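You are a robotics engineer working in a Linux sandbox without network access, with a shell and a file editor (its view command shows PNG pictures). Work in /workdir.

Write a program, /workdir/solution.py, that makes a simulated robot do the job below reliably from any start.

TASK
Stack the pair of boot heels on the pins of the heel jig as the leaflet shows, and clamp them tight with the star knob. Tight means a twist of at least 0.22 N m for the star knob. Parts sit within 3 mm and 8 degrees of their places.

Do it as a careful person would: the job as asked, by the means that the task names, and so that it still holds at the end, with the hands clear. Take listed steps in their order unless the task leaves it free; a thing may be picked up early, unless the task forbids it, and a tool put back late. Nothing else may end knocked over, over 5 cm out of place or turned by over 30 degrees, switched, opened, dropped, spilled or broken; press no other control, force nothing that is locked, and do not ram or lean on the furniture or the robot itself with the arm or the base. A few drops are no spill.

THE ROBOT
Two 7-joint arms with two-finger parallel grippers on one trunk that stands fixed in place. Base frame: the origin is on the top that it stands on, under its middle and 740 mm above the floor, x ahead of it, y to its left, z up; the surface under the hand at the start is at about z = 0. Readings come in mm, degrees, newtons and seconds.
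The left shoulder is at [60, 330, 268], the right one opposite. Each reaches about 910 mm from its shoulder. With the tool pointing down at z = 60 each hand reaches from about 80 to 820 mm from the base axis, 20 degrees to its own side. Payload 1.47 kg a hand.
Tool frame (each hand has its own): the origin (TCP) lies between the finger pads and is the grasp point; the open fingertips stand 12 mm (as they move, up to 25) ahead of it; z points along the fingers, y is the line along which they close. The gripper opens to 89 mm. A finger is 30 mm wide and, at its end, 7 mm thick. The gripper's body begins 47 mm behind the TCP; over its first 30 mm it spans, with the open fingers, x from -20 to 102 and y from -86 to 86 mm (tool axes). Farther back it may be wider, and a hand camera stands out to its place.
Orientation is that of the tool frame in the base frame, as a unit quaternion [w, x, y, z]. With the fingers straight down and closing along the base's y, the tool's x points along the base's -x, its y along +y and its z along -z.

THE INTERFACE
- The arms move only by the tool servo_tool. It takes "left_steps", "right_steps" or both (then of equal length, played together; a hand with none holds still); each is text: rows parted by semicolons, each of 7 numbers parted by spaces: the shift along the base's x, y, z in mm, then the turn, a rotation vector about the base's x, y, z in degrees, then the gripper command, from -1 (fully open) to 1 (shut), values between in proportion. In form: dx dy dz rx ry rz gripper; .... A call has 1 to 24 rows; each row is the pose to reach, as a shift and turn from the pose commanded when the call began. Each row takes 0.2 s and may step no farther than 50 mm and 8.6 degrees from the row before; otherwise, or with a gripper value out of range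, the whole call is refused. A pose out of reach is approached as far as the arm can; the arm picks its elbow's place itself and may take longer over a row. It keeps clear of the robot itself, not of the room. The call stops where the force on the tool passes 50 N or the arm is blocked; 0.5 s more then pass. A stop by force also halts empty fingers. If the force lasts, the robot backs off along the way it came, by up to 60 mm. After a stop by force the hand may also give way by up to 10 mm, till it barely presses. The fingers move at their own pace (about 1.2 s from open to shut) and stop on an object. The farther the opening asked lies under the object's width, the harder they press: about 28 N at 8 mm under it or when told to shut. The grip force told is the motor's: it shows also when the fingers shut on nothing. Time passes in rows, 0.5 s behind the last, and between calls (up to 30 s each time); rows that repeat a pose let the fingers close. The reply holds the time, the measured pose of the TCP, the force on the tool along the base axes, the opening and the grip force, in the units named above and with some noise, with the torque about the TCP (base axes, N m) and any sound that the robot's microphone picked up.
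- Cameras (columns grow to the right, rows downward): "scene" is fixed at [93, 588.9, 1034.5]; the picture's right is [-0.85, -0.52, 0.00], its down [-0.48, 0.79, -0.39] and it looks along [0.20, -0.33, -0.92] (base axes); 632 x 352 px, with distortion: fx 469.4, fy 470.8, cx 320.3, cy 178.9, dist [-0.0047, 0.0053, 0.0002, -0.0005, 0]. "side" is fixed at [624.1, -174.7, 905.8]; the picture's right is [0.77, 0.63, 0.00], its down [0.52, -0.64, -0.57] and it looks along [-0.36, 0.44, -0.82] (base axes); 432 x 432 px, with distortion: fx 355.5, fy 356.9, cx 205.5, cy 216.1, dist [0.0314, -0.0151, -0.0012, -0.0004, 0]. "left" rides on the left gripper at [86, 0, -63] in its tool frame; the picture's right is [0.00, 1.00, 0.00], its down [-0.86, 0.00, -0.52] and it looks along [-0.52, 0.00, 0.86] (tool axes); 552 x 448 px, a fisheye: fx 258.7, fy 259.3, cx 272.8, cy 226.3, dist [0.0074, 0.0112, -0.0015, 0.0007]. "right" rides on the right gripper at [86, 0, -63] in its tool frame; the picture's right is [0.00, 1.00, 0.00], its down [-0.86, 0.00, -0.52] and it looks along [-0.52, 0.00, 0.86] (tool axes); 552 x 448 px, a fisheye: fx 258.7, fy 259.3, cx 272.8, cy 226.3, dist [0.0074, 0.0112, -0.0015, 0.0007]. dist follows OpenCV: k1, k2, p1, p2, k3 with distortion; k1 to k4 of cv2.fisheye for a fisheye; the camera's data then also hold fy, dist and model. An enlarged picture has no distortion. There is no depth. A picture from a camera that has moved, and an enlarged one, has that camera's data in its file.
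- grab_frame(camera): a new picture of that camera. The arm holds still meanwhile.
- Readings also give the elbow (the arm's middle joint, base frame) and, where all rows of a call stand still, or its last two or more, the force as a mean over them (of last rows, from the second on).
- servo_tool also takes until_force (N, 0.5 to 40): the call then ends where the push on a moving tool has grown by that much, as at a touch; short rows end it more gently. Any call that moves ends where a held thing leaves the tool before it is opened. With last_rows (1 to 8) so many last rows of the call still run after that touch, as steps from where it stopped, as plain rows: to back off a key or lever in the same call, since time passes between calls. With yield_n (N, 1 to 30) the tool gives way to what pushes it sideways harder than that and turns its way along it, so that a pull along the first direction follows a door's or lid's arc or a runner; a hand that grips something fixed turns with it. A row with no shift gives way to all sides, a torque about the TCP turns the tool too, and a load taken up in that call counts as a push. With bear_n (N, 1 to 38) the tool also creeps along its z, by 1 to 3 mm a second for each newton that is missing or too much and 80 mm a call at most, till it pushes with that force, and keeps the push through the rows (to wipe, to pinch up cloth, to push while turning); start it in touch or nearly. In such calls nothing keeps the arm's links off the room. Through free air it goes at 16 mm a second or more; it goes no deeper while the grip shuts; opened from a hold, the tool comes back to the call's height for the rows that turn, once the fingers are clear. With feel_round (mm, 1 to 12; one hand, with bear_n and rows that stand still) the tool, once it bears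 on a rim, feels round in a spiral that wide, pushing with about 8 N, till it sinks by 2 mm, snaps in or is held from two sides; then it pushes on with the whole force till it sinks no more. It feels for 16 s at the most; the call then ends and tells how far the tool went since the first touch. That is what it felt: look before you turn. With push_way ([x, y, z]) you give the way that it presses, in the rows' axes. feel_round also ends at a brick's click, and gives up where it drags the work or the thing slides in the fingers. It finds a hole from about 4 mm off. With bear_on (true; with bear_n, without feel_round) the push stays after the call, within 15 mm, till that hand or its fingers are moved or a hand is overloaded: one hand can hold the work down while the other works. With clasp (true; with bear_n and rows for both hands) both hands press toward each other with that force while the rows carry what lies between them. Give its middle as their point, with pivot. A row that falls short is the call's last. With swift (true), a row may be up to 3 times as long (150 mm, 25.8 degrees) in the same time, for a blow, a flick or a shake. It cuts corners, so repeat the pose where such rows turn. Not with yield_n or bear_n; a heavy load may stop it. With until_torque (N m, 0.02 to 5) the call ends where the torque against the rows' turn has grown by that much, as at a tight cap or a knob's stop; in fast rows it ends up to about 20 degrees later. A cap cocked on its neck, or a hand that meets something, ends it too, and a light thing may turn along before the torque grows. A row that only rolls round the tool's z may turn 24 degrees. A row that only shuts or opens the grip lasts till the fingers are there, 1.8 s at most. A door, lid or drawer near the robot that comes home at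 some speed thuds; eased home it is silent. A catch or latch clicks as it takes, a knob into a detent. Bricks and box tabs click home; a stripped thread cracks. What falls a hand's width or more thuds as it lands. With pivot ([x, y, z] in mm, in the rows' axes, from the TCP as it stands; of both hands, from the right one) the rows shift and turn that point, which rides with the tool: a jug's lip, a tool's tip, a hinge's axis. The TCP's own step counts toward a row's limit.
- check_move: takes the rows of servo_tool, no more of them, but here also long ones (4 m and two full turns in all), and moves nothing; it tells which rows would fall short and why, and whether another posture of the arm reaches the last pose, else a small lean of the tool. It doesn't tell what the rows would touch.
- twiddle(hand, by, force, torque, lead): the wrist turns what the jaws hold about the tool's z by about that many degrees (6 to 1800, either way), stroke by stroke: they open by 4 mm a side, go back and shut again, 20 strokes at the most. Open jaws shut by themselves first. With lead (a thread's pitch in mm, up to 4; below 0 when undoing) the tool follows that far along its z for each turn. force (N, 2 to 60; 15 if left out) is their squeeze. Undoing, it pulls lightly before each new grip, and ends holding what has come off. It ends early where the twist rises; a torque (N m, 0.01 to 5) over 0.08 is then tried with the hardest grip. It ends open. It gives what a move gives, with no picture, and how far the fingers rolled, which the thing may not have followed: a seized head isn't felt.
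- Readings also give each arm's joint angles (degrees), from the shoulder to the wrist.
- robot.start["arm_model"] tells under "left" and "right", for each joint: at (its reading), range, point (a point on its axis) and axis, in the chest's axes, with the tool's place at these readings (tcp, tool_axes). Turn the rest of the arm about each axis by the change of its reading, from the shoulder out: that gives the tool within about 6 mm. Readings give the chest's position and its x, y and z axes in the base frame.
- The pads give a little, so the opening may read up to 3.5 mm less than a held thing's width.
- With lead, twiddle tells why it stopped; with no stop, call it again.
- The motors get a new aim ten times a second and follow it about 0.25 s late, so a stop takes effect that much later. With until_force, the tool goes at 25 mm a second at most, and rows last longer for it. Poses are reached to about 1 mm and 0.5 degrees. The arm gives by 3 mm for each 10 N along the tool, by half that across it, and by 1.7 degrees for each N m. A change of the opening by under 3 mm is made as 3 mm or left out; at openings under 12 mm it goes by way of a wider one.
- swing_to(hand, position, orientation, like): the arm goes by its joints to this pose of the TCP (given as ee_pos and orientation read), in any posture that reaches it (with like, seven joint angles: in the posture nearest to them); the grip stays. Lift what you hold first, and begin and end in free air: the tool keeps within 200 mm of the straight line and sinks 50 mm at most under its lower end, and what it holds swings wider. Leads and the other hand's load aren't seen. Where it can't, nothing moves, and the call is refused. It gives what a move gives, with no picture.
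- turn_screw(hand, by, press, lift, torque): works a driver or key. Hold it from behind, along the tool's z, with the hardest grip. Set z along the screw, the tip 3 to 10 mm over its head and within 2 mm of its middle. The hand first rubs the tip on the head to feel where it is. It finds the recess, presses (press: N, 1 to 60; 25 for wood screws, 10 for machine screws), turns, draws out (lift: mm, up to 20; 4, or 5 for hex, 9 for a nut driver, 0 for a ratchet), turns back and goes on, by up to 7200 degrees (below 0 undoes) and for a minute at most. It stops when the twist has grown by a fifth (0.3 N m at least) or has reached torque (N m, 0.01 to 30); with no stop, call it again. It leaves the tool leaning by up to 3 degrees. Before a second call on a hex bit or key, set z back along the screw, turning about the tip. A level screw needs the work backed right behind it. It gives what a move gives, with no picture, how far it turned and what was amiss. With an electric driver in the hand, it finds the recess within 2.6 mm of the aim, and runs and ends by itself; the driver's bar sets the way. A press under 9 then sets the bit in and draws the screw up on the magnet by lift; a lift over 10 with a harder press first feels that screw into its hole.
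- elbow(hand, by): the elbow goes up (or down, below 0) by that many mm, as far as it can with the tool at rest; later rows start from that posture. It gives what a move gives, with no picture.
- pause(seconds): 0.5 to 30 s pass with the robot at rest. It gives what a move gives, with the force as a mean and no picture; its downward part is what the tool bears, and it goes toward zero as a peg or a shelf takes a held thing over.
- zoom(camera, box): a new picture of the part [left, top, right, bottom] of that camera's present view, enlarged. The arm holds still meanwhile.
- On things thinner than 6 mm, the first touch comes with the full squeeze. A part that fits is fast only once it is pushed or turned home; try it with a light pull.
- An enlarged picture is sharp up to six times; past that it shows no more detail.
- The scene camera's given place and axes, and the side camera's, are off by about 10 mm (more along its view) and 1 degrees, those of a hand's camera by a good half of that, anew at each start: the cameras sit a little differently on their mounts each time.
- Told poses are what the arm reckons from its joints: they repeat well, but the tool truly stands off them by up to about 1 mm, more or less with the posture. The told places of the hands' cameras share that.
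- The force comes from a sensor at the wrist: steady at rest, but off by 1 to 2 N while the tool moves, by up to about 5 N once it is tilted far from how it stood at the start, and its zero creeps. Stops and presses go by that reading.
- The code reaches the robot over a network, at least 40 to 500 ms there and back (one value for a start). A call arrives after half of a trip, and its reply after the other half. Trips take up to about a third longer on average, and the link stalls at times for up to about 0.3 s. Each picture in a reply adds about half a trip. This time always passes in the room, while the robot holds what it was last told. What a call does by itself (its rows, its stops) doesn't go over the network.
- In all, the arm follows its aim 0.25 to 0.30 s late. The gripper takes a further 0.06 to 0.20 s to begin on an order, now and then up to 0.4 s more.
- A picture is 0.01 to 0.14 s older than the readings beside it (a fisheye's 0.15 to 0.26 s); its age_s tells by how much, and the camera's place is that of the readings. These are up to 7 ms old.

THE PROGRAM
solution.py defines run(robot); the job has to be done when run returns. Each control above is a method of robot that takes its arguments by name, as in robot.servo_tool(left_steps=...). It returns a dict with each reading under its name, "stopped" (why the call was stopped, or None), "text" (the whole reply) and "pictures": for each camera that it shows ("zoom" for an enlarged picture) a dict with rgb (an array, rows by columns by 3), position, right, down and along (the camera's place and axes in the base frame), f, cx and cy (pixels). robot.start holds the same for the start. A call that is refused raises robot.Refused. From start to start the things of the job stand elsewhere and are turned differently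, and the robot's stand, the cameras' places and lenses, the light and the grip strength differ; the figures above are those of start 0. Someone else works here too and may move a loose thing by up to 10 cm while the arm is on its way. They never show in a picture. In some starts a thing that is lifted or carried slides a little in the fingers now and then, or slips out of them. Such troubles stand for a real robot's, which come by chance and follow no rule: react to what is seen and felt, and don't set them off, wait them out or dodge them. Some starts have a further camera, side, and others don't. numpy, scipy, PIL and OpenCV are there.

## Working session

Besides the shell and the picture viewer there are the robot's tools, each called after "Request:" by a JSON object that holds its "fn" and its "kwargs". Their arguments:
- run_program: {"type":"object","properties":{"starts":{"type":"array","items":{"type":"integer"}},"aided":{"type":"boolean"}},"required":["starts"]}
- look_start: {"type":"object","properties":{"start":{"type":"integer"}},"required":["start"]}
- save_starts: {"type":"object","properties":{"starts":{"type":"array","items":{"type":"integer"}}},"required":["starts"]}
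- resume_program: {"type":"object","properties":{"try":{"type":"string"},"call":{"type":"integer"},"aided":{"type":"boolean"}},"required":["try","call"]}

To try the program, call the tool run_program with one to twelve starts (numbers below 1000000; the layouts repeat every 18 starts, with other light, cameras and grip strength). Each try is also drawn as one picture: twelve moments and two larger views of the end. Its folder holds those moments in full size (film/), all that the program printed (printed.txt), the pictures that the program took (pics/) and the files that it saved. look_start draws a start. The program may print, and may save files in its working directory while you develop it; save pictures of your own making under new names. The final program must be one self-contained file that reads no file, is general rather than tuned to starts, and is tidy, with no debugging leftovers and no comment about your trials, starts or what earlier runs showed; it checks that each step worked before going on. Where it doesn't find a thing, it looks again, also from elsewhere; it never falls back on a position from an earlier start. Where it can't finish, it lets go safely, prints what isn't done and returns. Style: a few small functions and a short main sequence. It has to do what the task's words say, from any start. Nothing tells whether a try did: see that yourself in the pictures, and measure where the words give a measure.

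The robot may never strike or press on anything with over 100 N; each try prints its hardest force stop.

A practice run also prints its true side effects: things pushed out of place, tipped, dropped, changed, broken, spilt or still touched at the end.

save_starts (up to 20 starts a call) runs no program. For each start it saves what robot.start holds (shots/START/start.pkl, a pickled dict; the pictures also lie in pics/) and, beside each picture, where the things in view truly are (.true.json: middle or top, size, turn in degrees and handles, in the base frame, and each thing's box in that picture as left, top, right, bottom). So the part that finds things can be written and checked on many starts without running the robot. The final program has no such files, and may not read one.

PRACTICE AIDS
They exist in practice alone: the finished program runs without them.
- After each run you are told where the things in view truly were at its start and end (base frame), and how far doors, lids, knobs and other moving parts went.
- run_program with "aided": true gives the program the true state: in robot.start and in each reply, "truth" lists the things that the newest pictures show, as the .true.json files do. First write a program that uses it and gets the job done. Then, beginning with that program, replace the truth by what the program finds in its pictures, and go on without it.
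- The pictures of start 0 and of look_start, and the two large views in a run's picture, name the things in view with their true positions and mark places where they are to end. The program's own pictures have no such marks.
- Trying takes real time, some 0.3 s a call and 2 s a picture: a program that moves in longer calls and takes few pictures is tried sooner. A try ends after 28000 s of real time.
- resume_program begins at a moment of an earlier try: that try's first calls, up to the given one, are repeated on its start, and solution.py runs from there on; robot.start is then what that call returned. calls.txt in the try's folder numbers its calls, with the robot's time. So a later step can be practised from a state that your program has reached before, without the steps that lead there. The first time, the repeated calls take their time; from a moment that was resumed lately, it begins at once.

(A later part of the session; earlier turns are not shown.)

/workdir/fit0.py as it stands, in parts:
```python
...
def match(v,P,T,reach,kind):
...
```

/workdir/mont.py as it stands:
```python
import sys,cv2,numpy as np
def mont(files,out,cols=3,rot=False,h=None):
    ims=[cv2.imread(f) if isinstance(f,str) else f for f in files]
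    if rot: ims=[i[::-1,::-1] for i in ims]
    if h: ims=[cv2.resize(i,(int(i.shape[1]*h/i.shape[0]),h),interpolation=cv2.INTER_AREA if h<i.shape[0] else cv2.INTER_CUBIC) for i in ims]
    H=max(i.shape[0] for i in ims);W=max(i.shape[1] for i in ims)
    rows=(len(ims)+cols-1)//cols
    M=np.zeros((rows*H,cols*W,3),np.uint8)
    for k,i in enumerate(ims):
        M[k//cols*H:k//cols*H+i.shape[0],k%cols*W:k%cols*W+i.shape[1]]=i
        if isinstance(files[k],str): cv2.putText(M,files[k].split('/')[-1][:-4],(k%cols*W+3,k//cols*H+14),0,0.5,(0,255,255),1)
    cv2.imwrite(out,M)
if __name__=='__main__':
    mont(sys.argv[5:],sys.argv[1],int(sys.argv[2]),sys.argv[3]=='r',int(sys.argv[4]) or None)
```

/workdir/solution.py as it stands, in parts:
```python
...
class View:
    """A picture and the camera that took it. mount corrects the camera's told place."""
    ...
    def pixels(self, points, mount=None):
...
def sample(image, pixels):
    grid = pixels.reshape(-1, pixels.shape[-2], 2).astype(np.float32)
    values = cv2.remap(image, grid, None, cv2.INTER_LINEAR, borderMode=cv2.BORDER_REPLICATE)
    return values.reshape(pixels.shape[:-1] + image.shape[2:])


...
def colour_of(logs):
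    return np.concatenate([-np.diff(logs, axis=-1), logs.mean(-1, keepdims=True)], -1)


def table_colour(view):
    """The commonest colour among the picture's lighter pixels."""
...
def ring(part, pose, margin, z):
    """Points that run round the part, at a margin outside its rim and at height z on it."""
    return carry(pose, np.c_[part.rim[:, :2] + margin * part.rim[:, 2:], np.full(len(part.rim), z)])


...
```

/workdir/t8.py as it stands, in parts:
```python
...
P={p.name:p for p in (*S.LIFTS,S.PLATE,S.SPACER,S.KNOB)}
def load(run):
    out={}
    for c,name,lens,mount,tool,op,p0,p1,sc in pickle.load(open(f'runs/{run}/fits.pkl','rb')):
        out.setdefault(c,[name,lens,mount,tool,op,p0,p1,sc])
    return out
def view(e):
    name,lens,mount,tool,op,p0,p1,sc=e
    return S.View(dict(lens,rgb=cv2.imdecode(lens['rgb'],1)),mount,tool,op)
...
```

Request:
{"fn": "run_program", "kwargs": {"starts": [54,55,56,57,58,59,60,61,62,63,64,65]}}

```text
start 54: the program ran to its end; ended at 760 s after 411 calls; force stops 0; side effects: none; picture: runs/031_start54/film.png
truly, at the start (base frame, mm): rubber top piece middle [264.0, 489.0, 25.0], turned -75.0 degrees; rubber top piece middle [166.0, -65.0, 25.0], turned -96.0 degrees; dark leather lift middle [206.0, 372.0, 24.0], turned -69.0 degrees; dark leather lift middle [181.0, 26.0, 24.0], turned -99.0 degrees; pale leather lift middle [176.0, 460.0, 24.0], turned -72.0 degrees; pale leather lift middle [257.0, -80.0, 24.0], turned -99.0 degrees; fibre seat lift middle [292.0, 401.0, 24.0], turned -72.0 degrees; fibre seat lift middle [271.0, 11.0, 24.0], turned -102.0 degrees; press plate middle [428.0, 125.0, 18.0], turned -120.0 degrees; brass spacer middle [487.0, -88.0, 5.0], turned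 70.0 degrees; star knob middle [423.0, 280.0, 14.0], turned -68.0 degrees; wooden block middle [428.0, 125.0, 7.0], turned -120.0 degrees; heel leaflet middle [621.0, 245.0, 133.0], turned -91.0 degrees; die spring middle [421.0, -202.0, 31.0], turned 90.0 degrees; hook punch middle [315.0, -202.0, 31.0], turned 90.0 degrees; nylon collar middle [365.0, -202.0, 14.0], turned 90.0 degrees
truly, at the end (base frame, mm): rubber top piece middle [318.0, 233.0, 16.0], turned -90.0 degrees; rubber top piece middle [319.0, 147.0, 15.0], turned -90.0 degrees; dark leather lift middle [319.0, 233.0, 22.0], turned -90.0 degrees; dark leather lift middle [319.0, 147.0, 22.0], turned -90.0 degrees; pale leather lift middle [318.0, 233.0, 28.0], turned -91.0 degrees; pale leather lift middle [318.0, 147.0, 28.0], turned -90.0 degrees; fibre seat lift middle [318.0, 233.0, 34.0], turned -90.0 degrees; fibre seat lift middle [318.0, 147.0, 34.0], turned -90.0 degrees; press plate middle [318.0, 189.0, 41.0], turned -90.0 degrees; brass spacer middle [318.0, 189.0, 50.0], turned -45.0 degrees; star knob middle [318.0, 190.0, 68.0], turned 177.0 degrees
Both heels are stacked and clamped tight.

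start 55: the program ran to its end; ended at 768 s after 416 calls; force stops 0; side effects: none; picture: runs/031_start55/film.png
truly, at the start (base frame, mm): rubber top piece middle [271.0, 580.0, 25.0], turned -105.0 degrees; rubber top piece middle [251.0, 19.0, 25.0], turned -79.0 degrees; dark leather lift middle [162.0, 509.0, 24.0], turned -99.0 degrees; dark leather lift middle [238.0, 110.0, 24.0], turned -82.0 degrees; pale leather lift middle [181.0, 599.0, 24.0], turned -102.0 degrees; pale leather lift middle [342.0, 32.0, 24.0], turned -82.0 degrees; fibre seat lift middle [252.0, 490.0, 24.0], turned -102.0 degrees; fibre seat lift middle [328.0, 123.0, 24.0], turned -85.0 degrees; press plate middle [393.0, 430.0, 18.0], turned -69.0 degrees; brass spacer middle [224.0, 395.0, 5.0], turned 86.0 degrees; star knob middle [547.0, 52.0, 14.0], turned 177.0 degrees; hook punch middle [315.0, -102.0, 31.0], turned 90.0 degrees; lift board middle [289.0, 71.0, 11.0], turned -82.0 degrees; eyelet punch middle [315.0, -146.0, 31.0], turned 90.0 degrees; eyelet die middle [261.0, -102.0, 22.0], turned 90.0 degrees; die spring middle [421.0, -102.0, 31.0], turned 90.0 degrees
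truly, at the end (base frame, mm): rubber top piece middle [319.0, 333.0, 16.0], turned -90.0 degrees; rubber top piece middle [319.0, 247.0, 15.0], turned -90.0 degrees; dark leather lift middle [319.0, 333.0, 22.0], turned -89.0 degrees; dark leather lift middle [319.0, 247.0, 22.0], turned -90.0 degrees; pale leather lift middle [318.0, 333.0, 28.0], turned -90.0 degrees; pale leather lift middle [318.0, 247.0, 28.0], turned -90.0 degrees; fibre seat lift middle [318.0, 333.0, 34.0], turned -90.0 degrees; fibre seat lift middle [318.0, 247.0, 34.0], turned -90.0 degrees; press plate middle [318.0, 290.0, 41.0], turned -90.0 degrees; brass spacer middle [318.0, 290.0, 50.0], turned 67.0 degrees; star knob middle [318.0, 290.0, 68.0], turned -6.0 degrees
Both heels are stacked and clamped tight.

start 56: the program ran to its end; ended at 710 s after 408 calls; force stops 0; side effects: none; picture: runs/031_start56/film.png
truly, at the start (base frame, mm): rubber top piece middle [263.0, 203.0, 25.0], turned -102.0 degrees; rubber top piece middle [260.0, -331.0, 25.0], turned -82.0 degrees; dark leather lift middle [157.0, 127.0, 24.0], turned -96.0 degrees; dark leather lift middle [252.0, -239.0, 24.0], turned -85.0 degrees; pale leather lift middle [171.0, 218.0, 24.0], turned -99.0 degrees; pale leather lift middle [351.0, -322.0, 24.0], turned -85.0 degrees; fibre seat lift middle [248.0, 113.0, 24.0], turned -99.0 degrees; fibre seat lift middle [343.0, -231.0, 24.0], turned -88.0 degrees; press plate middle [381.0, 13.0, 18.0], turned -68.0 degrees; brass spacer middle [116.0, -107.0, 5.0], turned -159.0 degrees; star knob middle [136.0, -26.0, 14.0], turned -125.0 degrees; heel leaflet middle [574.0, -60.0, 133.0], turned -88.0 degrees; wooden block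 middle [381.0, 13.0, 7.0], turned -68.0 degrees; lift board middle [301.0, -281.0, 11.0], turned -85.0 degrees; lift board middle [209.0, 165.0, 11.0], turned -99.0 degrees
truly, at the end (base frame, mm): rubber top piece middle [269.0, -17.0, 16.0], turned -90.0 degrees; rubber top piece middle [269.0, -103.0, 15.0], turned -90.0 degrees; dark leather lift middle [269.0, -17.0, 22.0], turned -90.0 degrees; dark leather lift middle [269.0, -103.0, 22.0], turned -90.0 degrees; pale leather lift middle [268.0, -17.0, 28.0], turned -90.0 degrees; pale leather lift middle [268.0, -103.0, 28.0], turned -90.0 degrees; fibre seat lift middle [268.0, -17.0, 34.0], turned -90.0 degrees; fibre seat lift middle [268.0, -103.0, 34.0], turned -90.0 degrees; press plate middle [269.0, -60.0, 41.0], turned -90.0 degrees; brass spacer middle [269.0, -60.0, 50.0], turned -168.0 degrees; star knob middle [268.0, -60.0, 68.0], turned -132.0 degrees
Looking again: the brass spacer is not where it was seen.
Both heels are stacked and clamped tight.

start 57: the program ran to its end; ended at 773 s after 409 calls; force stops 0; side effects: none; picture: runs/031_start57/film.png
truly, at the start (base frame, mm): rubber top piece middle [340.0, 322.0, 25.0], turned -71.0 degrees; rubber top piece middle [196.0, -300.0, 25.0], turned -89.0 degrees; dark leather lift middle [289.0, 203.0, 24.0], turned -65.0 degrees; dark leather lift middle [200.0, -208.0, 24.0], turned -92.0 degrees; pale leather lift middle [254.0, 288.0, 24.0], turned -68.0 degrees; pale leather lift middle [288.0, -304.0, 24.0], turned -92.0 degrees; fibre seat lift middle [374.0, 237.0, 24.0], turned -68.0 degrees; fibre seat lift middle [291.0, -212.0, 24.0], turned -95.0 degrees; press plate middle [421.0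, 41.0, 18.0], turned -86.0 degrees; brass spacer middle [434.0, -108.0, 5.0], turned 105.0 degrees; star knob middle [386.0, -171.0, 14.0], turned 179.0 degrees; heel leaflet middle [581.0, 39.0, 133.0], turned -88.0 degrees; wooden block middle [421.0, 41.0, 7.0], turned -86.0 degrees; lift board middle [314.0, 262.0, 11.0], turned -68.0 degrees; lift board middle [243.0, -256.0, 11.0], turned -92.0 degrees
truly, at the end (base frame, mm): rubber top piece middle [318.0, 33.0, 16.0], turned -90.0 degrees; rubber top piece middle [319.0, -53.0, 15.0], turned -90.0 degrees; dark leather lift middle [318.0, 33.0, 22.0], turned -90.0 degrees; dark leather lift middle [319.0, -53.0, 22.0], turned -90.0 degrees; pale leather lift middle [318.0, 33.0, 28.0], turned -88.0 degrees; pale leather lift middle [318.0, -53.0, 28.0], turned -90.0 degrees; fibre seat lift middle [318.0, 33.0, 34.0], turned -89.0 degrees; fibre seat lift middle [318.0, -53.0, 34.0], turned -90.0 degrees; press plate middle [317.0, -10.0, 41.0], turned -90.0 degrees; brass spacer middle [318.0, -9.0, 50.0], turned 15.0 degrees; star knob middle [318.0, -10.0, 68.0], turned 169.0 degrees
Both heels are stacked and clamped tight.

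start 58: the program ran to its end; ended at 642 s after 372 calls; force stops 0; side effects: none; picture: runs/031_start58/film.png
truly, at the start (base frame, mm): rubber top piece middle [326.0, 260.0, 25.0], turned -101.0 degrees; rubber top piece middle [256.0, -321.0, 25.0], turned -96.0 degrees; dark leather lift middle [221.0, 182.0, 24.0], turned -95.0 degrees; dark leather lift middle [269.0, -230.0, 24.0], turned -99.0 degrees; pale leather lift middle [234.0, 273.0, 24.0], turned -98.0 degrees; pale leather lift middle [346.0, -335.0, 24.0], turned -99.0 degrees; fibre seat lift middle [312.0, 169.0, 24.0], turned -98.0 degrees; fibre seat lift middle [360.0, -244.0, 24.0], turned -102.0 degrees; press plate middle [387.0, -35.0, 18.0], turned -88.0 degrees; brass spacer middle [164.0, -178.0, 5.0], turned -57.0 degrees; star knob middle [117.0, 58.0, 14.0], turned 27.0 degrees; heel leaflet middle [549.0, -102.0, 133.0], turned -90.0 degrees; wooden block middle [387.0, -35.0, 7.0], turned -88.0 degrees; lift board middle [273.0, 221.0, 11.0], turned -98.0 degrees; lift board middle [307.0, -282.0, 11.0], turned -99.0 degrees
truly, at the end (base frame, mm): rubber top piece middle [269.0, -17.0, 16.0], turned -90.0 degrees; rubber top piece middle [269.0, -103.0, 15.0], turned -90.0 degrees; dark leather lift middle [269.0, -17.0, 22.0], turned -90.0 degrees; dark leather lift middle [269.0, -103.0, 22.0], turned -90.0 degrees; pale leather lift middle [269.0, -17.0, 28.0], turned -90.0 degrees; pale leather lift middle [268.0, -103.0, 28.0], turned -90.0 degrees; fibre seat lift middle [268.0, -17.0, 34.0], turned -91.0 degrees; fibre seat lift middle [268.0, -103.0, 34.0], turned -90.0 degrees; press plate middle [267.0, -61.0, 41.0], turned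 -90.0 degrees; brass spacer middle [269.0, -60.0, 50.0], turned -57.0 degrees; star knob middle [268.0, -60.0, 68.0], turned -73.0 degrees
Both heels are stacked and clamped tight.

start 59: the program ran to its end; ended at 767 s after 586 calls; force stops 0; side effects: none; picture: runs/031_start59/film.png
truly, at the start (base frame, mm): rubber top piece middle [303.0, 350.0, 25.0], turned -90.0 degrees; rubber top piece middle [173.0, -207.0, 25.0], turned -82.0 degrees; dark leather lift middle [217.0, 252.0, 24.0], turned -84.0 degrees; dark leather lift middle [164.0, -116.0, 24.0], turned -85.0 degrees; pale leather lift middle [211.0, 344.0, 24.0], turned -87.0 degrees; pale leather lift middle [264.0, -200.0, 24.0], turned -85.0 degrees; fibre seat lift middle [308.0, 258.0, 24.0], turned -87.0 degrees; fibre seat lift middle [256.0, -108.0, 24.0], turned -88.0 degrees; press plate middle [427.0, 119.0, 18.0], turned -112.0 degrees; brass spacer middle [507.0, -156.0, 5.0], turned -145.0 degrees; star knob middle [357.0, -55.0, 14.0], turned 123.0 degrees; wooden block middle [427.0, 119.0, 7.0], turned -112.0 degrees; heel leaflet middle [619.0, 105.0, 133.0], turned -91.0 degrees; lift board middle [259.0, 301.0, 11.0], turned -87.0 degrees; lift board middle [214.0, -158.0, 11.0], turned -85.0 degrees; die spring middle [421.0, -302.0, 31.0], turned 90.0 degrees
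truly, at the end (base frame, mm): rubber top piece middle [319.0, 133.0, 16.0], turned -90.0 degrees; rubber top piece middle [319.0, 47.0, 16.0], turned -91.0 degrees; dark leather lift middle [319.0, 133.0, 22.0], turned -90.0 degrees; dark leather lift middle [319.0, 47.0, 22.0], turned -91.0 degrees; pale leather lift middle [212.0, 342.0, 24.0], turned -86.0 degrees; pale leather lift middle [318.0, 48.0, 28.0], turned -90.0 degrees; fibre seat lift middle [318.0, 133.0, 28.0], turned -90.0 degrees; fibre seat lift middle [318.0, 47.0, 34.0], turned -90.0 degrees; press plate middle [427.0, 119.0, 18.0], turned -112.0 degrees; brass spacer middle [507.0, -156.0, 5.0], turned -145.0 degrees; star knob middle [357.0, -55.0, 14.0], turned 123.0 degrees
Looking again: the left arm stopped: stopped in row 4 (left hand): the held thing left the tool; the commanded pose is now the measured one.
Stopped: the fibre seat lift could not be put in its place. Still to do: put on the fibre seat lift, put on the press plate, put on the brass spacer, put on the star knob, tighten the star knob.

start 60: the program ran to its end; ended at 768 s after 422 calls; force stops 0; side effects: none; picture: runs/031_start60/film.png
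truly, at the start (base frame, mm): rubber top piece middle [241.0, 232.0, 25.0], turned -89.0 degrees; rubber top piece middle [191.0, -315.0, 25.0], turned -102.0 degrees; dark leather lift middle [156.0, 134.0, 24.0], turned -83.0 degrees; dark leather lift middle [214.0, -226.0, 24.0], turned -105.0 degrees; pale leather lift middle [149.0, 226.0, 24.0], turned -86.0 degrees; pale leather lift middle [280.0, -338.0, 24.0], turned -105.0 degrees; fibre seat lift middle [247.0, 141.0, 24.0], turned -86.0 degrees; fibre seat lift middle [303.0, -249.0, 24.0], turned -108.0 degrees; press plate middle [370.0, 2.0, 18.0], turned -64.0 degrees; brass spacer middle [418.0, -119.0, 5.0], turned -42.0 degrees; star knob middle [407.0, -199.0, 14.0], turned 15.0 degrees; heel leaflet middle [569.0, -97.0, 133.0], turned -91.0 degrees; wooden block middle [370.0, 2.0, 7.0], turned -64.0 degrees; lift board middle [198.0, 183.0, 11.0], turned -86.0 degrees
truly, at the end (base frame, mm): rubber top piece middle [269.0, -17.0, 16.0], turned -90.0 degrees; rubber top piece middle [269.0, -103.0, 15.0], turned -90.0 degrees; dark leather lift middle [269.0, -17.0, 22.0], turned -90.0 degrees; dark leather lift middle [269.0, -103.0, 22.0], turned -90.0 degrees; pale leather lift middle [268.0, -17.0, 28.0], turned -90.0 degrees; pale leather lift middle [268.0, -103.0, 28.0], turned -90.0 degrees; fibre seat lift middle [268.0, -17.0, 34.0], turned -91.0 degrees; fibre seat lift middle [268.0, -103.0, 34.0], turned -90.0 degrees; press plate middle [268.0, -60.0, 41.0], turned -90.0 degrees; brass spacer middle [269.0, -60.0, 50.0], turned -165.0 degrees; star knob middle [268.0, -60.0, 68.0], turned 52.0 degrees
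Looking again: the star knob is not where it was seen.
Both heels are stacked and clamped tight.

start 61: the program ran to its end; ended at 827 s after 456 calls; force stops 0; side effects: none; picture: runs/031_start61/film.png
truly, at the start (base frame, mm): rubber top piece middle [274.0, 412.0, 25.0], turned -80.0 degrees; rubber top piece middle [351.0, -187.0, 25.0], turned -63.0 degrees; dark leather lift middle [205.0, 301.0, 24.0], turned -74.0 degrees; dark leather lift middle [313.0, -104.0, 24.0], turned -66.0 degrees; pale leather lift middle [184.0, 391.0, 24.0], turned -77.0 degrees; pale leather lift middle [434.0, -150.0, 24.0], turned -66.0 degrees; fibre seat lift middle [294.0, 322.0, 24.0], turned -77.0 degrees; fibre seat lift middle [396.0, -66.0, 24.0], turned -69.0 degrees; press plate middle [430.0, 147.0, 18.0], turned -81.0 degrees; brass spacer middle [187.0, -22.0, 5.0], turned 9.0 degrees; star knob middle [443.0, 312.0, 14.0], turned -156.0 degrees; heel leaflet middle [616.0, 104.0, 133.0], turned -92.0 degrees; wooden block middle [430.0, 147.0, 7.0], turned -81.0 degrees; lift board middle [373.0, -127.0, 11.0], turned -66.0 degrees; lift board middle [239.0, 356.0, 11.0], turned -77.0 degrees
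truly, at the end (base frame, mm): rubber top piece middle [319.0, 133.0, 16.0], turned -90.0 degrees; rubber top piece middle [319.0, 47.0, 15.0], turned -90.0 degrees; dark leather lift middle [319.0, 133.0, 22.0], turned -90.0 degrees; dark leather lift middle [318.0, 47.0, 22.0], turned -90.0 degrees; pale leather lift middle [318.0, 133.0, 28.0], turned -90.0 degrees; pale leather lift middle [318.0, 47.0, 28.0], turned -90.0 degrees; fibre seat lift middle [318.0, 133.0, 34.0], turned -90.0 degrees; fibre seat lift middle [318.0, 47.0, 34.0], turned -90.0 degrees; press plate middle [319.0, 90.0, 41.0], turned -90.0 degrees; brass spacer middle [319.0, 90.0, 50.0], turned -9.0 degrees; star knob middle [318.0, 90.0, 68.0], turned -131.0 degrees
Both heels are stacked and clamped tight.

start 62: the program ran to its end; ended at 716 s after 387 calls; force stops 0; side effects: none; picture: runs/031_start62/film.png
truly, at the start (base frame, mm): rubber top piece middle [307.0, 219.0, 25.0], turned -95.0 degrees; rubber top piece middle [227.0, -329.0, 25.0], turned -87.0 degrees; dark leather lift middle [212.0, 131.0, 24.0], turned -89.0 degrees; dark leather lift middle [226.0, -237.0, 24.0], turned -90.0 degrees; pale leather lift middle [215.0, 223.0, 24.0], turned -92.0 degrees; pale leather lift middle [319.0, -329.0, 24.0], turned -90.0 degrees; fibre seat lift middle [303.0, 127.0, 24.0], turned -92.0 degrees; fibre seat lift middle [318.0, -237.0, 24.0], turned -93.0 degrees; press plate middle [406.0, -27.0, 18.0], turned -93.0 degrees; brass spacer middle [401.0, -263.0, 5.0], turned 143.0 degrees; star knob middle [142.0, 11.0, 14.0], turned 29.0 degrees; heel leaflet middle [582.0, -60.0, 133.0], turned -90.0 degrees; wooden block middle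 [406.0, -27.0, 7.0], turned -93.0 degrees; lift board middle [272.0, -283.0, 11.0], turned -90.0 degrees; lift board middle [259.0, 175.0, 11.0], turned -92.0 degrees
truly, at the end (base frame, mm): rubber top piece middle [269.0, -17.0, 16.0], turned -90.0 degrees; rubber top piece middle [269.0, -103.0, 15.0], turned -90.0 degrees; dark leather lift middle [269.0, -17.0, 22.0], turned -90.0 degrees; dark leather lift middle [269.0, -102.0, 22.0], turned -90.0 degrees; pale leather lift middle [268.0, -17.0, 28.0], turned -90.0 degrees; pale leather lift middle [268.0, -102.0, 28.0], turned -90.0 degrees; fibre seat lift middle [268.0, -17.0, 34.0], turned -90.0 degrees; fibre seat lift middle [268.0, -103.0, 34.0], turned -90.0 degrees; press plate middle [268.0, -60.0, 41.0], turned -90.0 degrees; brass spacer middle [269.0, -60.0, 50.0], turned 52.0 degrees; star knob middle [268.0, -60.0, 68.0], turned -7.0 degrees
Both heels are stacked and clamped tight.

start 63: the program ran to its end; ended at 777 s after 435 calls; force stops 0; side effects: none; picture: runs/031_start63/film.png
truly, at the start (base frame, mm): rubber top piece middle [411.0, 314.0, 25.0], turned -93.0 degrees; rubber top piece middle [232.0, -262.0, 25.0], turned -98.0 degrees; dark leather lift middle [319.0, 222.0, 24.0], turned -87.0 degrees; dark leather lift middle [250.0, -171.0, 24.0], turned -101.0 degrees; pale leather lift middle [319.0, 314.0, 24.0], turned -90.0 degrees; pale leather lift middle [322.0, -279.0, 24.0], turned -101.0 degrees; fibre seat lift middle [410.0, 222.0, 24.0], turned -90.0 degrees; fibre seat lift middle [339.0, -189.0, 24.0], turned -104.0 degrees; press plate middle [416.0, 82.0, 18.0], turned -85.0 degrees; brass spacer middle [90.0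, 181.0, 5.0], turned 82.0 degrees; star knob middle [455.0, -52.0, 14.0], turned 68.0 degrees; heel leaflet middle [612.0, -63.0, 133.0], turned -93.0 degrees; wooden block middle [416.0, 82.0, 7.0], turned -85.0 degrees; lift board middle [364.0, 268.0, 11.0], turned -90.0 degrees; lift board middle [285.0, -225.0, 11.0], turned -101.0 degrees
truly, at the end (base frame, mm): rubber top piece middle [319.0, 33.0, 16.0], turned -91.0 degrees; rubber top piece middle [319.0, -53.0, 15.0], turned -90.0 degrees; dark leather lift middle [319.0, 33.0, 22.0], turned -91.0 degrees; dark leather lift middle [319.0, -53.0, 22.0], turned -89.0 degrees; pale leather lift middle [318.0, 33.0, 28.0], turned -91.0 degrees; pale leather lift middle [318.0, -53.0, 28.0], turned -90.0 degrees; fibre seat lift middle [318.0, 33.0, 34.0], turned -90.0 degrees; fibre seat lift middle [318.0, -53.0, 34.0], turned -90.0 degrees; press plate middle [318.0, -10.0, 41.0], turned -90.0 degrees; brass spacer middle [318.0, -10.0, 50.0], turned -165.0 degrees; star knob middle [318.0, -10.0, 68.0], turned -129.0 degrees
Both heels are stacked and clamped tight.

start 64: the program ran to its end; ended at 750 s after 413 calls; force stops 0; side effects: none; picture: runs/031_start64/film.png
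truly, at the start (base frame, mm): rubber top piece middle [312.0, 330.0, 25.0], turned -68.0 degrees; rubber top piece middle [350.0, -296.0, 25.0], turned -74.0 degrees; dark leather lift middle [268.0, 208.0, 24.0], turned -62.0 degrees; dark leather lift middle [329.0, -206.0, 24.0], turned -77.0 degrees; pale leather lift middle [229.0, 291.0, 24.0], turned -65.0 degrees; pale leather lift middle [439.0, -275.0, 24.0], turned -77.0 degrees; fibre seat lift middle [351.0, 247.0, 24.0], turned -65.0 degrees; fibre seat lift middle [418.0, -185.0, 24.0], turned -80.0 degrees; press plate middle [436.0, 33.0, 18.0], turned -92.0 degrees; brass spacer middle [496.0, -56.0, 5.0], turned 159.0 degrees; star knob middle [91.0, -201.0, 14.0], turned -58.0 degrees; heel leaflet middle [626.0, -20.0, 133.0], turned -90.0 degrees; wooden block middle [436.0, 33.0, 7.0], turned -92.0 degrees; lift board middle [290.0, 269.0, 11.0], turned -65.0 degrees; lift board middle [383.0, -241.0, 11.0], turned -77.0 degrees
truly, at the end (base frame, mm): rubber top piece middle [319.0, 33.0, 16.0], turned -90.0 degrees; rubber top piece middle [319.0, -53.0, 15.0], turned -90.0 degrees; dark leather lift middle [319.0, 33.0, 22.0], turned -90.0 degrees; dark leather lift middle [319.0, -53.0, 22.0], turned -90.0 degrees; pale leather lift middle [318.0, 33.0, 28.0], turned -90.0 degrees; pale leather lift middle [318.0, -53.0, 28.0], turned -90.0 degrees; fibre seat lift middle [318.0, 33.0, 34.0], turned -90.0 degrees; fibre seat lift middle [318.0, -53.0, 34.0], turned -90.0 degrees; press plate middle [318.0, -9.0, 41.0], turned -90.0 degrees; brass spacer middle [319.0, -10.0, 50.0], turned 48.0 degrees; star knob middle [318.0, -10.0, 68.0], turned 167.0 degrees
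Both heels are stacked and clamped tight.

start 65: the program ran to its end; ended at 699 s after 415 calls; force stops 0; side effects: none; picture: runs/031_start65/film.png
truly, at the start (base frame, mm): rubber top piece middle [460.0, 394.0, 25.0], turned -99.0 degrees; rubber top piece middle [163.0, -102.0, 25.0], turned -116.0 degrees; dark leather lift middle [359.0, 311.0, 24.0], turned -93.0 degrees; dark leather lift middle [208.0, -22.0, 24.0], turned -119.0 degrees; pale leather lift middle [368.0, 403.0, 24.0], turned -96.0 degrees; pale leather lift middle [243.0, -147.0, 24.0], turned -119.0 degrees; fibre seat lift middle [450.0, 302.0, 24.0], turned -96.0 degrees; fibre seat lift middle [288.0, -67.0, 24.0], turned -122.0 degrees; press plate middle [437.0, 154.0, 18.0], turned -96.0 degrees; brass spacer middle [126.0, 201.0, 5.0], turned -66.0 degrees; star knob middle [466.0, -26.0, 14.0], turned -96.0 degrees; lift board middle [409.0, 353.0, 11.0], turned -96.0 degrees; heel leaflet middle [632.0, 90.0, 133.0], turned -90.0 degrees; wooden block middle [437.0, 154.0, 7.0], turned -96.0 degrees; lift board middle [225.0, -84.0, 11.0], turned -119.0 degrees
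truly, at the end (base frame, mm): rubber top piece middle [319.0, 133.0, 16.0], turned -90.0 degrees; rubber top piece middle [319.0, 47.0, 15.0], turned -90.0 degrees; dark leather lift middle [319.0, 133.0, 22.0], turned -90.0 degrees; dark leather lift middle [319.0, 47.0, 22.0], turned -90.0 degrees; pale leather lift middle [318.0, 133.0, 28.0], turned -90.0 degrees; pale leather lift middle [319.0, 47.0, 28.0], turned -90.0 degrees; fibre seat lift middle [318.0, 133.0, 34.0], turned -90.0 degrees; fibre seat lift middle [318.0, 47.0, 34.0], turned -90.0 degrees; press plate middle [317.0, 91.0, 41.0], turned -90.0 degrees; brass spacer middle [318.0, 89.0, 50.0], turned 69.0 degrees; star knob middle [318.0, 90.0, 68.0], turned 112.0 degrees
Both heels are stacked and clamped tight.
```

```bash
cd /workdir && cat runs/031_start59/printed.txt; ls runs/031_start59/ runs/031_start59/pics | head -150; grep -n "left the tool" -B14 -A30 runs/031_start59/calls.txt | cut -c1-200
```

```text
Looking again: the left arm stopped: stopped in row 4 (left hand): the held thing left the tool; the commanded pose is now the measured one.
Stopped: the fibre seat lift could not be put in its place. Still to do: put on the fibre seat lift, put on the press plate, put on the brass spacer, put on the star knob, tighten the star knob.
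runs/031_start59/:
calls.txt
film
film.png
pics
printed.txt
solution.py

runs/031_start59/pics:
000_left.json
000_left.png
000_right.json
000_right.png
000_scene.json
000_scene.png
000_side.json
000_side.png
004_right.json
004_right.png
006_right.json
006_right.png
009_right.json
009_right.png
011_right.json
011_right.png
014_right.json
014_right.png
018_zoom.json
018_zoom.png
022_zoom.json
022_zoom.png
025_zoom.json
025_zoom.png
029_zoom.json
029_zoom.png
032_zoom.json
032_zoom.png
039_zoom.json
039_zoom.png
044_zoom.json
044_zoom.png
054_zoom.json
054_zoom.png
057_zoom.json
057_zoom.png
069_zoom.json
069_zoom.png
074_zoom.json
074_zoom.png
078_zoom.json
078_zoom.png
082_zoom.json
082_zoom.png
085_zoom.json
085_zoom.png
089_zoom.json
089_zoom.png
091_left.json
091_left.png
094_left.json
094_left.png
096_left.json
096_left.png
102_zoom.json
102_zoom.png
106_zoom.json
106_zoom.png
118_zoom.json
118_zoom.png
122_zoom.json
122_zoom.png
132_zoom.json
132_zoom.png
139_zoom.json
139_zoom.png
143_zoom.json
143_zoom.png
156_zoom.json
156_zoom.png
159_zoom.json
159_zoom.png
169_zoom.json
169_zoom.png
175_zoom.json
175_zoom.png
179_zoom.json
179_zoom.png
189_zoom.json
189_zoom.png
193_zoom.json
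193_zoom.png
202_zoom.json
202_zoom.png
208_zoom.json
208_zoom.png
211_zoom.json
211_zoom.png
223_zoom.json
223_zoom.png
226_zoom.json
226_zoom.png
236_zoom.json
236_zoom.png
243_zoom.json
243_zoom.png
246_zoom.json
246_zoom.png
259_zoom.json
259_zoom.png
262_zoom.json
262_zoom.png
269_zoom.json
269_zoom.png
273_zoom.json
273_zoom.png
285_zoom.json
285_zoom.png
288_zoom.json
288_zoom.png
298_zoom.json
298_zoom.png
303_zoom.json
303_zoom.png
307_zoom.json
307_zoom.png
315_zoom.json
315_zoom.png
318_zoom.json
318_zoom.png
327_zoom.json
327_zoom.png
330_zoom.json
330_zoom.png
332_right.json
332_right.png
335_right.json
335_right.png
337_right.json
337_right.png
339_right.json
339_right.png
341_right.json
341_right.png
346_zoom.json
346_zoom.png
349_zoom.json
349_zoom.png
356_zoom.json
356_zoom.png
359_zoom.json
```

View /workdir/runs/031_start59/film.png

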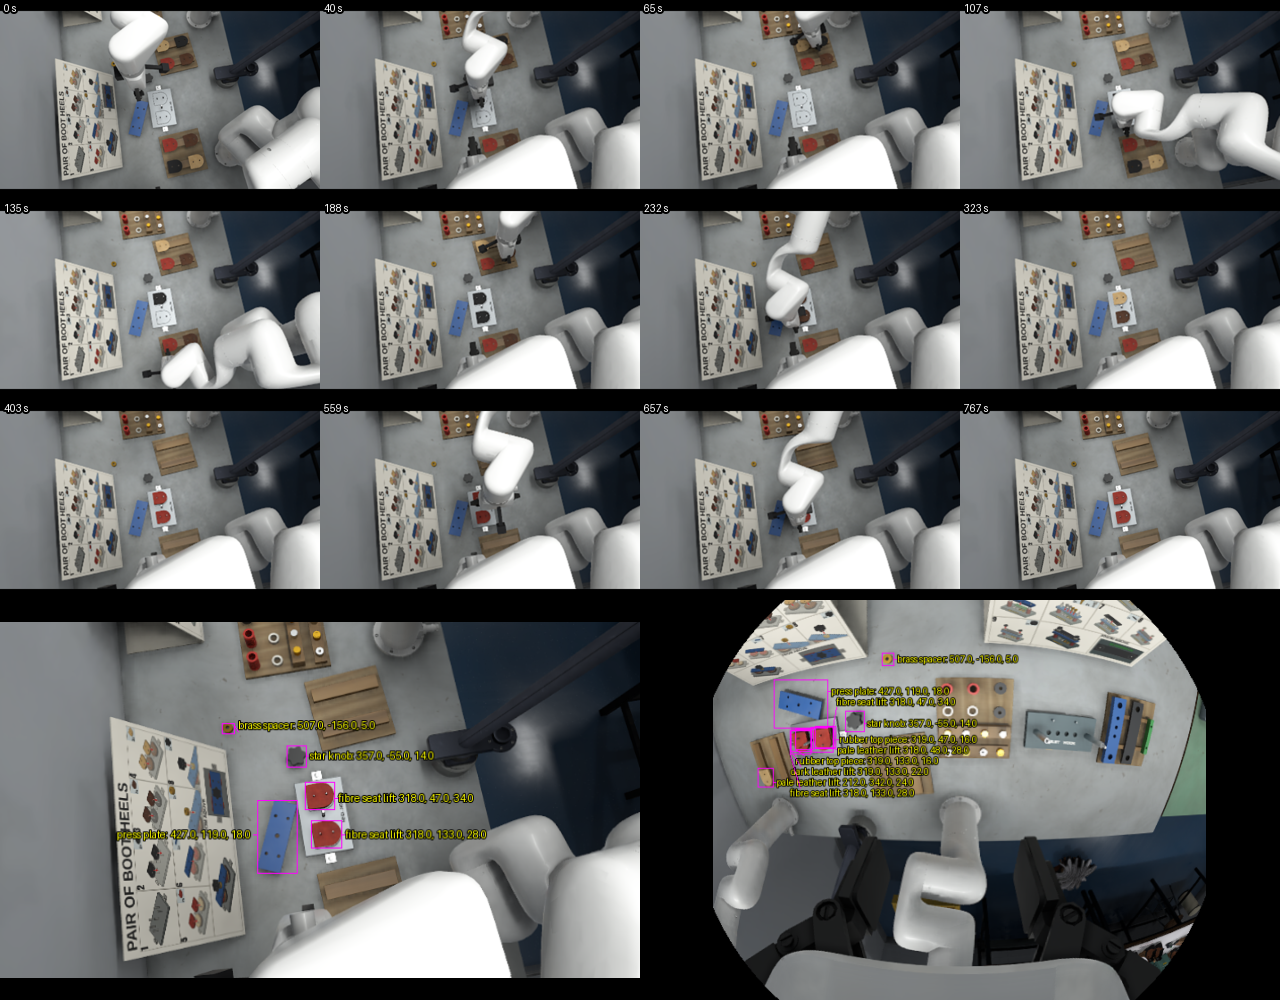

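```bash
cd /workdir && sed -n 236,335p runs/031_start59/calls.txt | cut -c1-150; cat src/dbg.py | head -120; cat t8.py
```

```text
236 333.6 s pause
237 333.7 s zoom
238 334.9 s servo_tool
239 335.9 s servo_tool
240 337.0 s servo_tool
241 338.0 s servo_tool
242 339.8 s servo_tool
243 340.9 s servo_tool
244 342.5 s servo_tool
245 343.9 s servo_tool
246 345.9 s servo_tool
247 347.0 s pause
248 347.1 s zoom
249 348.5 s servo_tool
250 349.6 s pause
251 349.7 s zoom
252 351.0 s servo_tool
253 352.0 s servo_tool
254 353.0 s servo_tool
255 354.1 s servo_tool
256 355.3 s servo_tool
257 356.6 s servo_tool
258 358.1 s servo_tool
259 359.1 s pause
260 359.2 s zoom
261 362.4 s check_move
262 364.4 s swing_to
263 365.6 s servo_tool
264 366.7 s pause
265 366.8 s zoom
266 368.1 s servo_tool
267 371.7 s servo_tool
268 372.8 s pause
269 372.9 s zoom
270 374.9 s servo_tool
271 375.9 s servo_tool
272 377.5 s servo_tool
273 378.9 s servo_tool
274 380.6 s servo_tool
275 381.6 s pause
276 381.7 s zoom
277 383.1 s servo_tool
278 384.2 s pause
279 384.3 s zoom
280 385.5 s servo_tool
281 386.5 s servo_tool
282 387.6 s servo_tool
283 388.6 s servo_tool
284 389.8 s servo_tool
285 391.1 s servo_tool
286 392.5 s servo_tool
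287 393.6 s pause
288 393.6 s zoom
289 394.8 s swing_to
290 395.9 s pause
291 395.9 s zoom
292 398.1 s swing_to
293 398.2 s grab_frame
294 402.6 s swing_to
295 402.7 s grab_frame
296 404.7 s swing_to
297 404.8 s grab_frame
298 407.2 s swing_to
299 407.2 s grab_frame
300 411.9 s swing_to
301 411.9 s grab_frame
302 414.1 s check_move
303 416.2 s swing_to
304 417.4 s servo_tool
305 418.5 s pause
306 418.6 s zoom
307 422.3 s servo_tool
308 423.4 s pause
309 423.5 s zoom
310 425.6 s servo_tool
311 426.6 s servo_tool
312 428.2 s servo_tool
313 429.6 s servo_tool
314 430.7 s pause
315 430.8 s zoom
316 432.2 s servo_tool
317 433.3 s pause
318 433.4 s zoom
319 434.6 s servo_tool
320 435.7 s servo_tool
321 436.7 s servo_tool
322 437.7 s servo_tool
323 438.9 s servo_tool
324 440.4 s servo_tool
325 441.8 s servo_tool
326 442.9 s pause
327 443.0 s zoom
328 444.1 s swing_to
329 445.2 s pause
330 445.3 s zoom
331 447.6 s swing_to
332 447.7 s grab_frame
333 452.1 s swing_to
334 452.1 s grab_frame
335 454.4 s swing_to


# ---- debugging hooks
import pickle, traceback, io
np.set_printoptions(precision=2, suppress=True, linewidth=220)
_LOG, _OUT, _T = [], open('dbg.txt', 'w'), [0.0, 0]
_E, _M = [0], []
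def _p(*a):
    print('%3d %5.0f' % (_T[1], _T[0]), *a, file=_OUT, flush=True)
def _d(a, b):
    d = np.linalg.inv(a) @ b
    return np.r_[d[:3, 3], Rotation.from_matrix(d[:3, :3]).as_rotvec(degrees=True)]
def _wrap(name, after):
    f = globals()[name]
    def g(*a, **k):
        try:
            r = f(*a, **k)
        except Trouble as t:
            _p('  !!', name, t); raise
        after(r, *a, **k); return r
    globals()[name] = g
def _fit(r, view, pieces, pose, doubt, **k):
    im = np.ascontiguousarray(view.lens['rgb'][:, :, ::-1]); pts = visible_edges(view, pieces, r.pose)[0]
    for q in view.pixels(carry(r.pose, pts)): cv2.circle(im, (int(q[0] * 4), int(q[1] * 4)), 3, (0, 255, 0), -1, cv2.LINE_AA, 2)
    cv2.putText(im, '%d %s %.2f' % (_T[1], pieces[0][0].name[:6], r.score), (4, 30), 0, 1, (0, 255, 255), 2)
    if _LOG and _LOG[-1][0] == _T[1] and _LOG[-1][8] > r.score: return
    if _LOG and _LOG[-1][0] == _T[1]: _LOG.pop()
    cv2.imwrite('fit_%03d.jpg' % _T[1], im)
    _LOG.append((_T[1], pieces[0][0].name, dict(view.lens, rgb=cv2.imencode('.png', view.lens['rgb'])[1]), view.mount.copy(), view.tool, view.opening, pose, r.pose, r.score))
    _T.append(r.score)
_wrap('fit', _fit)
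_wrap('calibrate', lambda r, h, *a: _p('cal', h.side, h.mount, h.jig[:2, 3], round(yaw_of(h.jig), 2)))
_wrap('survey', lambda r, b: _p('survey', list(b.views)))
_wrap('find', lambda r, b, part, *a: _p('FIND', part.name, '%.2f' % r.score, r.pose[:3, 3], round(yaw_of(r.pose))))
_wrap('choose', lambda r, b, part, seen, *a: _p('  plan', r.hand.side, 'cost %.0f' % r.cost, 'w', r.width, 'head', round(yaw_of(seen.pose @ r.hold)), 'tilt', round(lean_of(r.hold)), 'seat', round(yaw_of(r.seat @ r.hold))))
_wrap('examine', lambda r, h, part, pose, reach: _p('  exam %.2f' % _T[-1], r[:3, 3], _d(pose, r), 'lean %.0f' % lean_of(r)))
_wrap('sight_jig', lambda r, b, h: _p('  jig %.2f' % _T[-1], _d(h.jig, r)))
_wrap('is_seated', lambda r, part, plan: _p('  seated', r, '%.2f' % _T[-1], _d(plan.hand.jig @ plan.seat, _LOG[-1][7])))
_wrap('tighten', lambda r, h: _p('  TWIST', r, np.array(_M[-30:])[::-1][:next(k for k, m in enumerate(_M[::-1]) if m > 50)][::-1]))
_wrap('fetch', lambda *a: 0)
_wrap('thread_on', lambda *a: 0)
_wrap('clamp', lambda *a: _p('DONE'))
_wrap('grasp', lambda r, part, pose, plan: _p('  grasp w', plan.hand.opening))
_wrap('look_in_hand', lambda r, h, part, held: _p('  inhand %.2f' % _T[-1], _d(held, r), 'w', h.opening))
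_feel, _read = Hand.feel, Hand.read
def _rd(self, reply):
    self.last = reply; _T[0] = reply['time_s']
    if 'strokes' in reply: _M.append(99)
    _M.append(reply[self.side + '_moment'][2])
    if 'strokes' in reply: _p('    twiddle', reply['fingers rolled'], reply[self.side + '_ee_pos'])
    _E[0] = max(_E[0], reply['left_elbow'][1])
    if reply['stopped']: _p('    stopped:', reply['stopped'][:150])
    for k in reply:
        if 'sound' in k or 'heard' in k: _p('    ', k, reply[k])
    return _read(self, reply)
def _fl(self, goal, *a, **k):
    r = _feel(self, goal, *a, **k); _p('  feel left', self.pose[:3, 3] - goal[:3, 3], 'F', np.array(self.last[self.side + '_ft_force'])); return r
Hand.read, Hand.feel = _rd, _fl
_run = run
class _Count:
    def __init__(s, r): s._r = r
    def __getattr__(s, n):
        f = getattr(s._r, n)
        if n in ('start', 'Refused'): return f
        def g(**k):
            _T[1] += 1
            try: return f(**k)
            except s._r.Refused as e:
                _p('    refused', n, str(e)[:200]); raise
        return g
def run(robot):
    try:
        _run(_Count(robot))
    except Exception:
        _p(traceback.format_exc()); print(traceback.format_exc()[-300:])
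    _p('END max left elbow', _E[0])
    pickle.dump(_LOG, open('fits.pkl', 'wb'))
import sys,pickle,cv2,time,glob,numpy as np
import solution as S
np.set_printoptions(precision=2, suppress=True, linewidth=200)
P={p.name:p for p in (*S.LIFTS,S.PLATE,S.SPACER,S.KNOB)}
def load(run):
    out={}
    for c,name,lens,mount,tool,op,p0,p1,sc in pickle.load(open(f'runs/{run}/fits.pkl','rb')):
        out.setdefault(c,[name,lens,mount,tool,op,p0,p1,sc])
    return out
def view(e):
    name,lens,mount,tool,op,p0,p1,sc=e
    return S.View(dict(lens,rgb=cv2.imdecode(lens['rgb'],1)),mount,tool,op)
class H:
    def __init__(s,v): s.v=v; s.pose=v.tool; s.opening=v.opening
    def look(s,*a): return s.v
def draw(v,part,pose,txt=''):
    im=np.ascontiguousarray(v.lens['rgb'][:,:,::-1])
    for q in v.pixels(S.carry(pose,S.visible_edges(v,S.alone(part),pose)[0])): cv2.circle(im,(int(q[0]*4),int(q[1]*4)),4,(0,255,0),-1,cv2.LINE_AA,2)
    cv2.putText(im,txt,(4,30),0,1,(0,255,255),2); return im
def d(a,b):
    m=np.linalg.inv(a)@b; return np.r_[m[:3,3],S.Rotation.from_matrix(m[:3,:3]).as_rotvec(degrees=True)]
if __name__=='__main__':
    from mont import mont
    ims=[]
    L=load('023_start11'); v=view(L[377]); held=np.linalg.inv(L[368][3])@L[368][6]
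    hold=S.holds(S.SPACER,S.at())[3]; held=np.linalg.inv(hold)
    r=S.look_in_hand(H(v),S.SPACER,held); print(d(held,r)); ims.append(draw(v,S.SPACER,v.tool@r))
    L=load('023_start9'); v=view(L[100]); f=S.fit(v,S.alone(S.LIFTS[0]),L[100][5],(1,1,1,.5,.5,2,.05)); print(f.score,d(L[100][5],f.pose)); ims.append(draw(v,S.LIFTS[0],f.pose))
    L=load('022_start0'); c=max(L); v=view(L[c]); t=time.time()
    r=S.examine(H(v),S.PLATE,S.at(428,131.2,14,66),12); print(c,time.time()-t,r[:3,3],S.lean_of(r)); ims.append(draw(v,S.PLATE,r))
    mont(ims,'v/a.png',3,False,480)
```

```bash
cd /workdir && P=runs/031_start59/pics; ls $P | grep png | sed -n 38,58p | tr '\n' ' '; sed -n 195,236p runs/031_start59/calls.txt | tr '\n' ';'; python mont.py v/a.png 4 n 340 $P/226_zoom.png $P/236_zoom.png $P/243_zoom.png $P/246_zoom.png $P/259_zoom.png $P/262_zoom.png $P/269_zoom.png $P/273_zoom.png
```

```text
175_zoom.png 179_zoom.png 189_zoom.png 193_zoom.png 202_zoom.png 208_zoom.png 211_zoom.png 223_zoom.png 226_zoom.png 236_zoom.png 243_zoom.png 246_zoom.png 259_zoom.png 262_zoom.png 269_zoom.png 273_zoom.png 285_zoom.png 288_zoom.png 298_zoom.png 303_zoom.png 307_zoom.png 195 273.7 s servo_tool;196 274.7 s servo_tool;197 275.7 s servo_tool;198 276.8 s servo_tool;199 278.2 s servo_tool;200 279.4 s servo_tool;201 280.9 s servo_tool;202 281.9 s pause;203 282.0 s zoom;204 287.7 s swing_to;205 287.8 s check_move;206 290.1 s swing_to;207 291.6 s servo_tool;208 292.6 s pause;209 292.8 s zoom;210 296.6 s servo_tool;211 297.7 s pause;212 297.8 s zoom;213 299.0 s servo_tool;214 300.1 s servo_tool;215 301.1 s servo_tool;216 302.7 s servo_tool;217 303.8 s servo_tool;218 305.9 s servo_tool;219 307.3 s servo_tool;220 309.4 s pause;221 310.6 s servo_tool;222 312.9 s swing_to;223 314.0 s pause;224 314.1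 s zoom;225 316.3 s swing_to;226 317.4 s pause;227 317.5 s zoom;228 322.9 s swing_to;229 323.0 s check_move;230 325.1 s swing_to;231 326.4 s servo_tool;232 327.4 s pause;233 327.5 s zoom;234 328.9 s servo_tool;235 332.5 s servo_tool;236 333.6 s pause;
```

View /workdir/v/a.png

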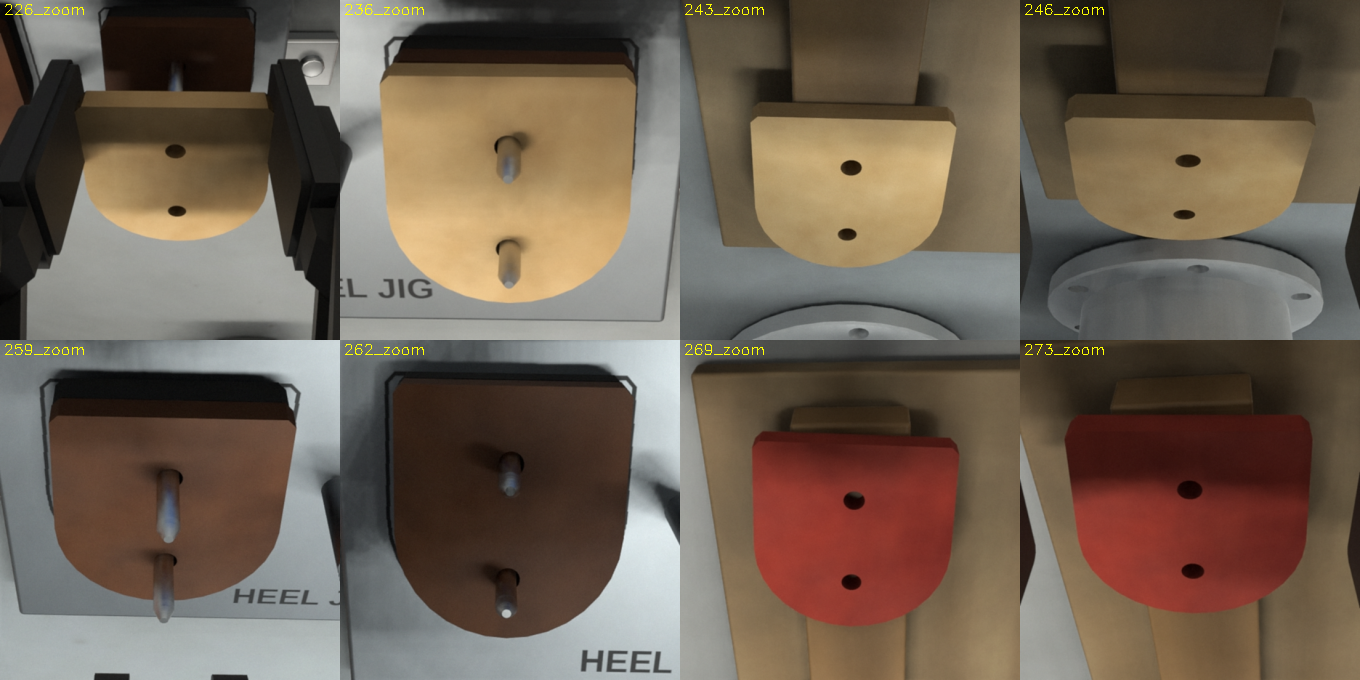

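```bash
cd /workdir && cat > t9.py <<'E'
import sys,glob,json,re,numpy as np,cv2
from PIL import Image
import solution as S
from t8 import load,view,P
from collections import defaultdict
D=defaultdict(list)
for d in sorted(glob.glob('runs/029_*')+glob.glob('runs/030_*')+glob.glob('runs/028_*')):
    run=d[5:]
    try: L=load(run)
    except Exception as e: continue
    grey={}
    for s in ('left','right'):
        j=json.load(open(f'{d}/pics/000_{s}.json')); j['rgb']=np.array(Image.open(f'{d}/pics/000_{s}.png').convert('RGB'))
        grey[s]=S.table_colour(S.View(j))
    side=None
    for line in open(f'{d}/dbg.txt'):
        m=re.match(r'\s*(\d+)\s+\d+\s+plan (\w+)',line)
        if m: side=m[2]
        m=re.match(r'\s*(\d+)\s+\d+\s+seated True',line)
        if m:
            e=L[int(m[1])]; v=view(e); part=P[e[0]]; pose=e[6]
            inside=np.hstack([S.ring(part,pose,mm,part.height) for mm in (-3,-5.5)]).reshape(-1,3)
            c=np.median(S.colour_of(S.sample(v.image,v.pixels(inside))),0)
            D[part.name].append(np.r_[c,c-grey[side],side=='left'])
    print(run,grey['left'],grey['right'])
for k,a in D.items():
    a=np.array(a); print(k,len(a),'\n raw',a[:,:3].min(0),a[:,:3].max(0),' rel',a[:,3:6].min(0),a[:,3:6].max(0), 'left',a[:,6].sum())
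E
python t9.py
```

```text
Traceback (most recent call last):
  File "/workdir/t9.py", line 13, in <module>
    j=json.load(open(f'{d}/pics/000_{s}.json')); j['rgb']=np.array(Image.open(f'{d}/pics/000_{s}.png').convert('RGB'))
                ~~~~^^^^^^^^^^^^^^^^^^^^^^^^^^
FileNotFoundError: [Errno 2] No such file or directory: 'runs/028_start28/pics/000_left.json'
```

```bash
cd /workdir && ls runs | tail -50 | tr '\n' ' '; ls runs/030_start48 | head; ls runs/030_start48/pics | head -5;  ls runs/029_start40/pics | head -5; cat runs/031_start59/pics/000_left.json | head -c 600; df -h . | tail -1
```

```text
023_start2 023_start9 024_start18 024_start19 024_start20 024_start21 024_start22 024_start23 025_start24 025_start25 025_start26 025_start27 026_start9 027_start28 027_start29 027_start30 027_start31 027_start32 027_start33 028_start28 029_start36 029_start37 029_start38 029_start39 029_start40 029_start41 029_start42 029_start43 029_start44 029_start45 029_start46 029_start47 030_start48 030_start49 030_start50 030_start51 030_start52 030_start53 031_start54 031_start55 031_start56 031_start57 031_start58 031_start59 031_start60 031_start61 031_start62 031_start63 031_start64 031_start65 calls.txt
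dbg.txt
film
film.png
fit_014.jpg
fit_017.jpg
fit_020.jpg
fit_023.jpg
fit_026.jpg
fit_031.jpg
000_left.json
000_left.png
000_right.json
000_right.png
000_scene.json
000_left.json
000_left.png
000_right.json
000_right.png
000_scene.json
{"position": [284.8, 449.9, 395.7], "right": [-0.0017, 1.0, 0.0001], "down": [0.8558, 0.0013, 0.5173], "along": [0.5173, 0.001, -0.8558], "f": 258.7, "cx": 272.8, "cy": 226.3, "fy": 259.3, "dist": [0.0074, 0.0112, -0.0015, 0.0007], "model": "fisheye", "age_s": 0.181}/dev/vda        252G  6.0G   76G   8% /
```

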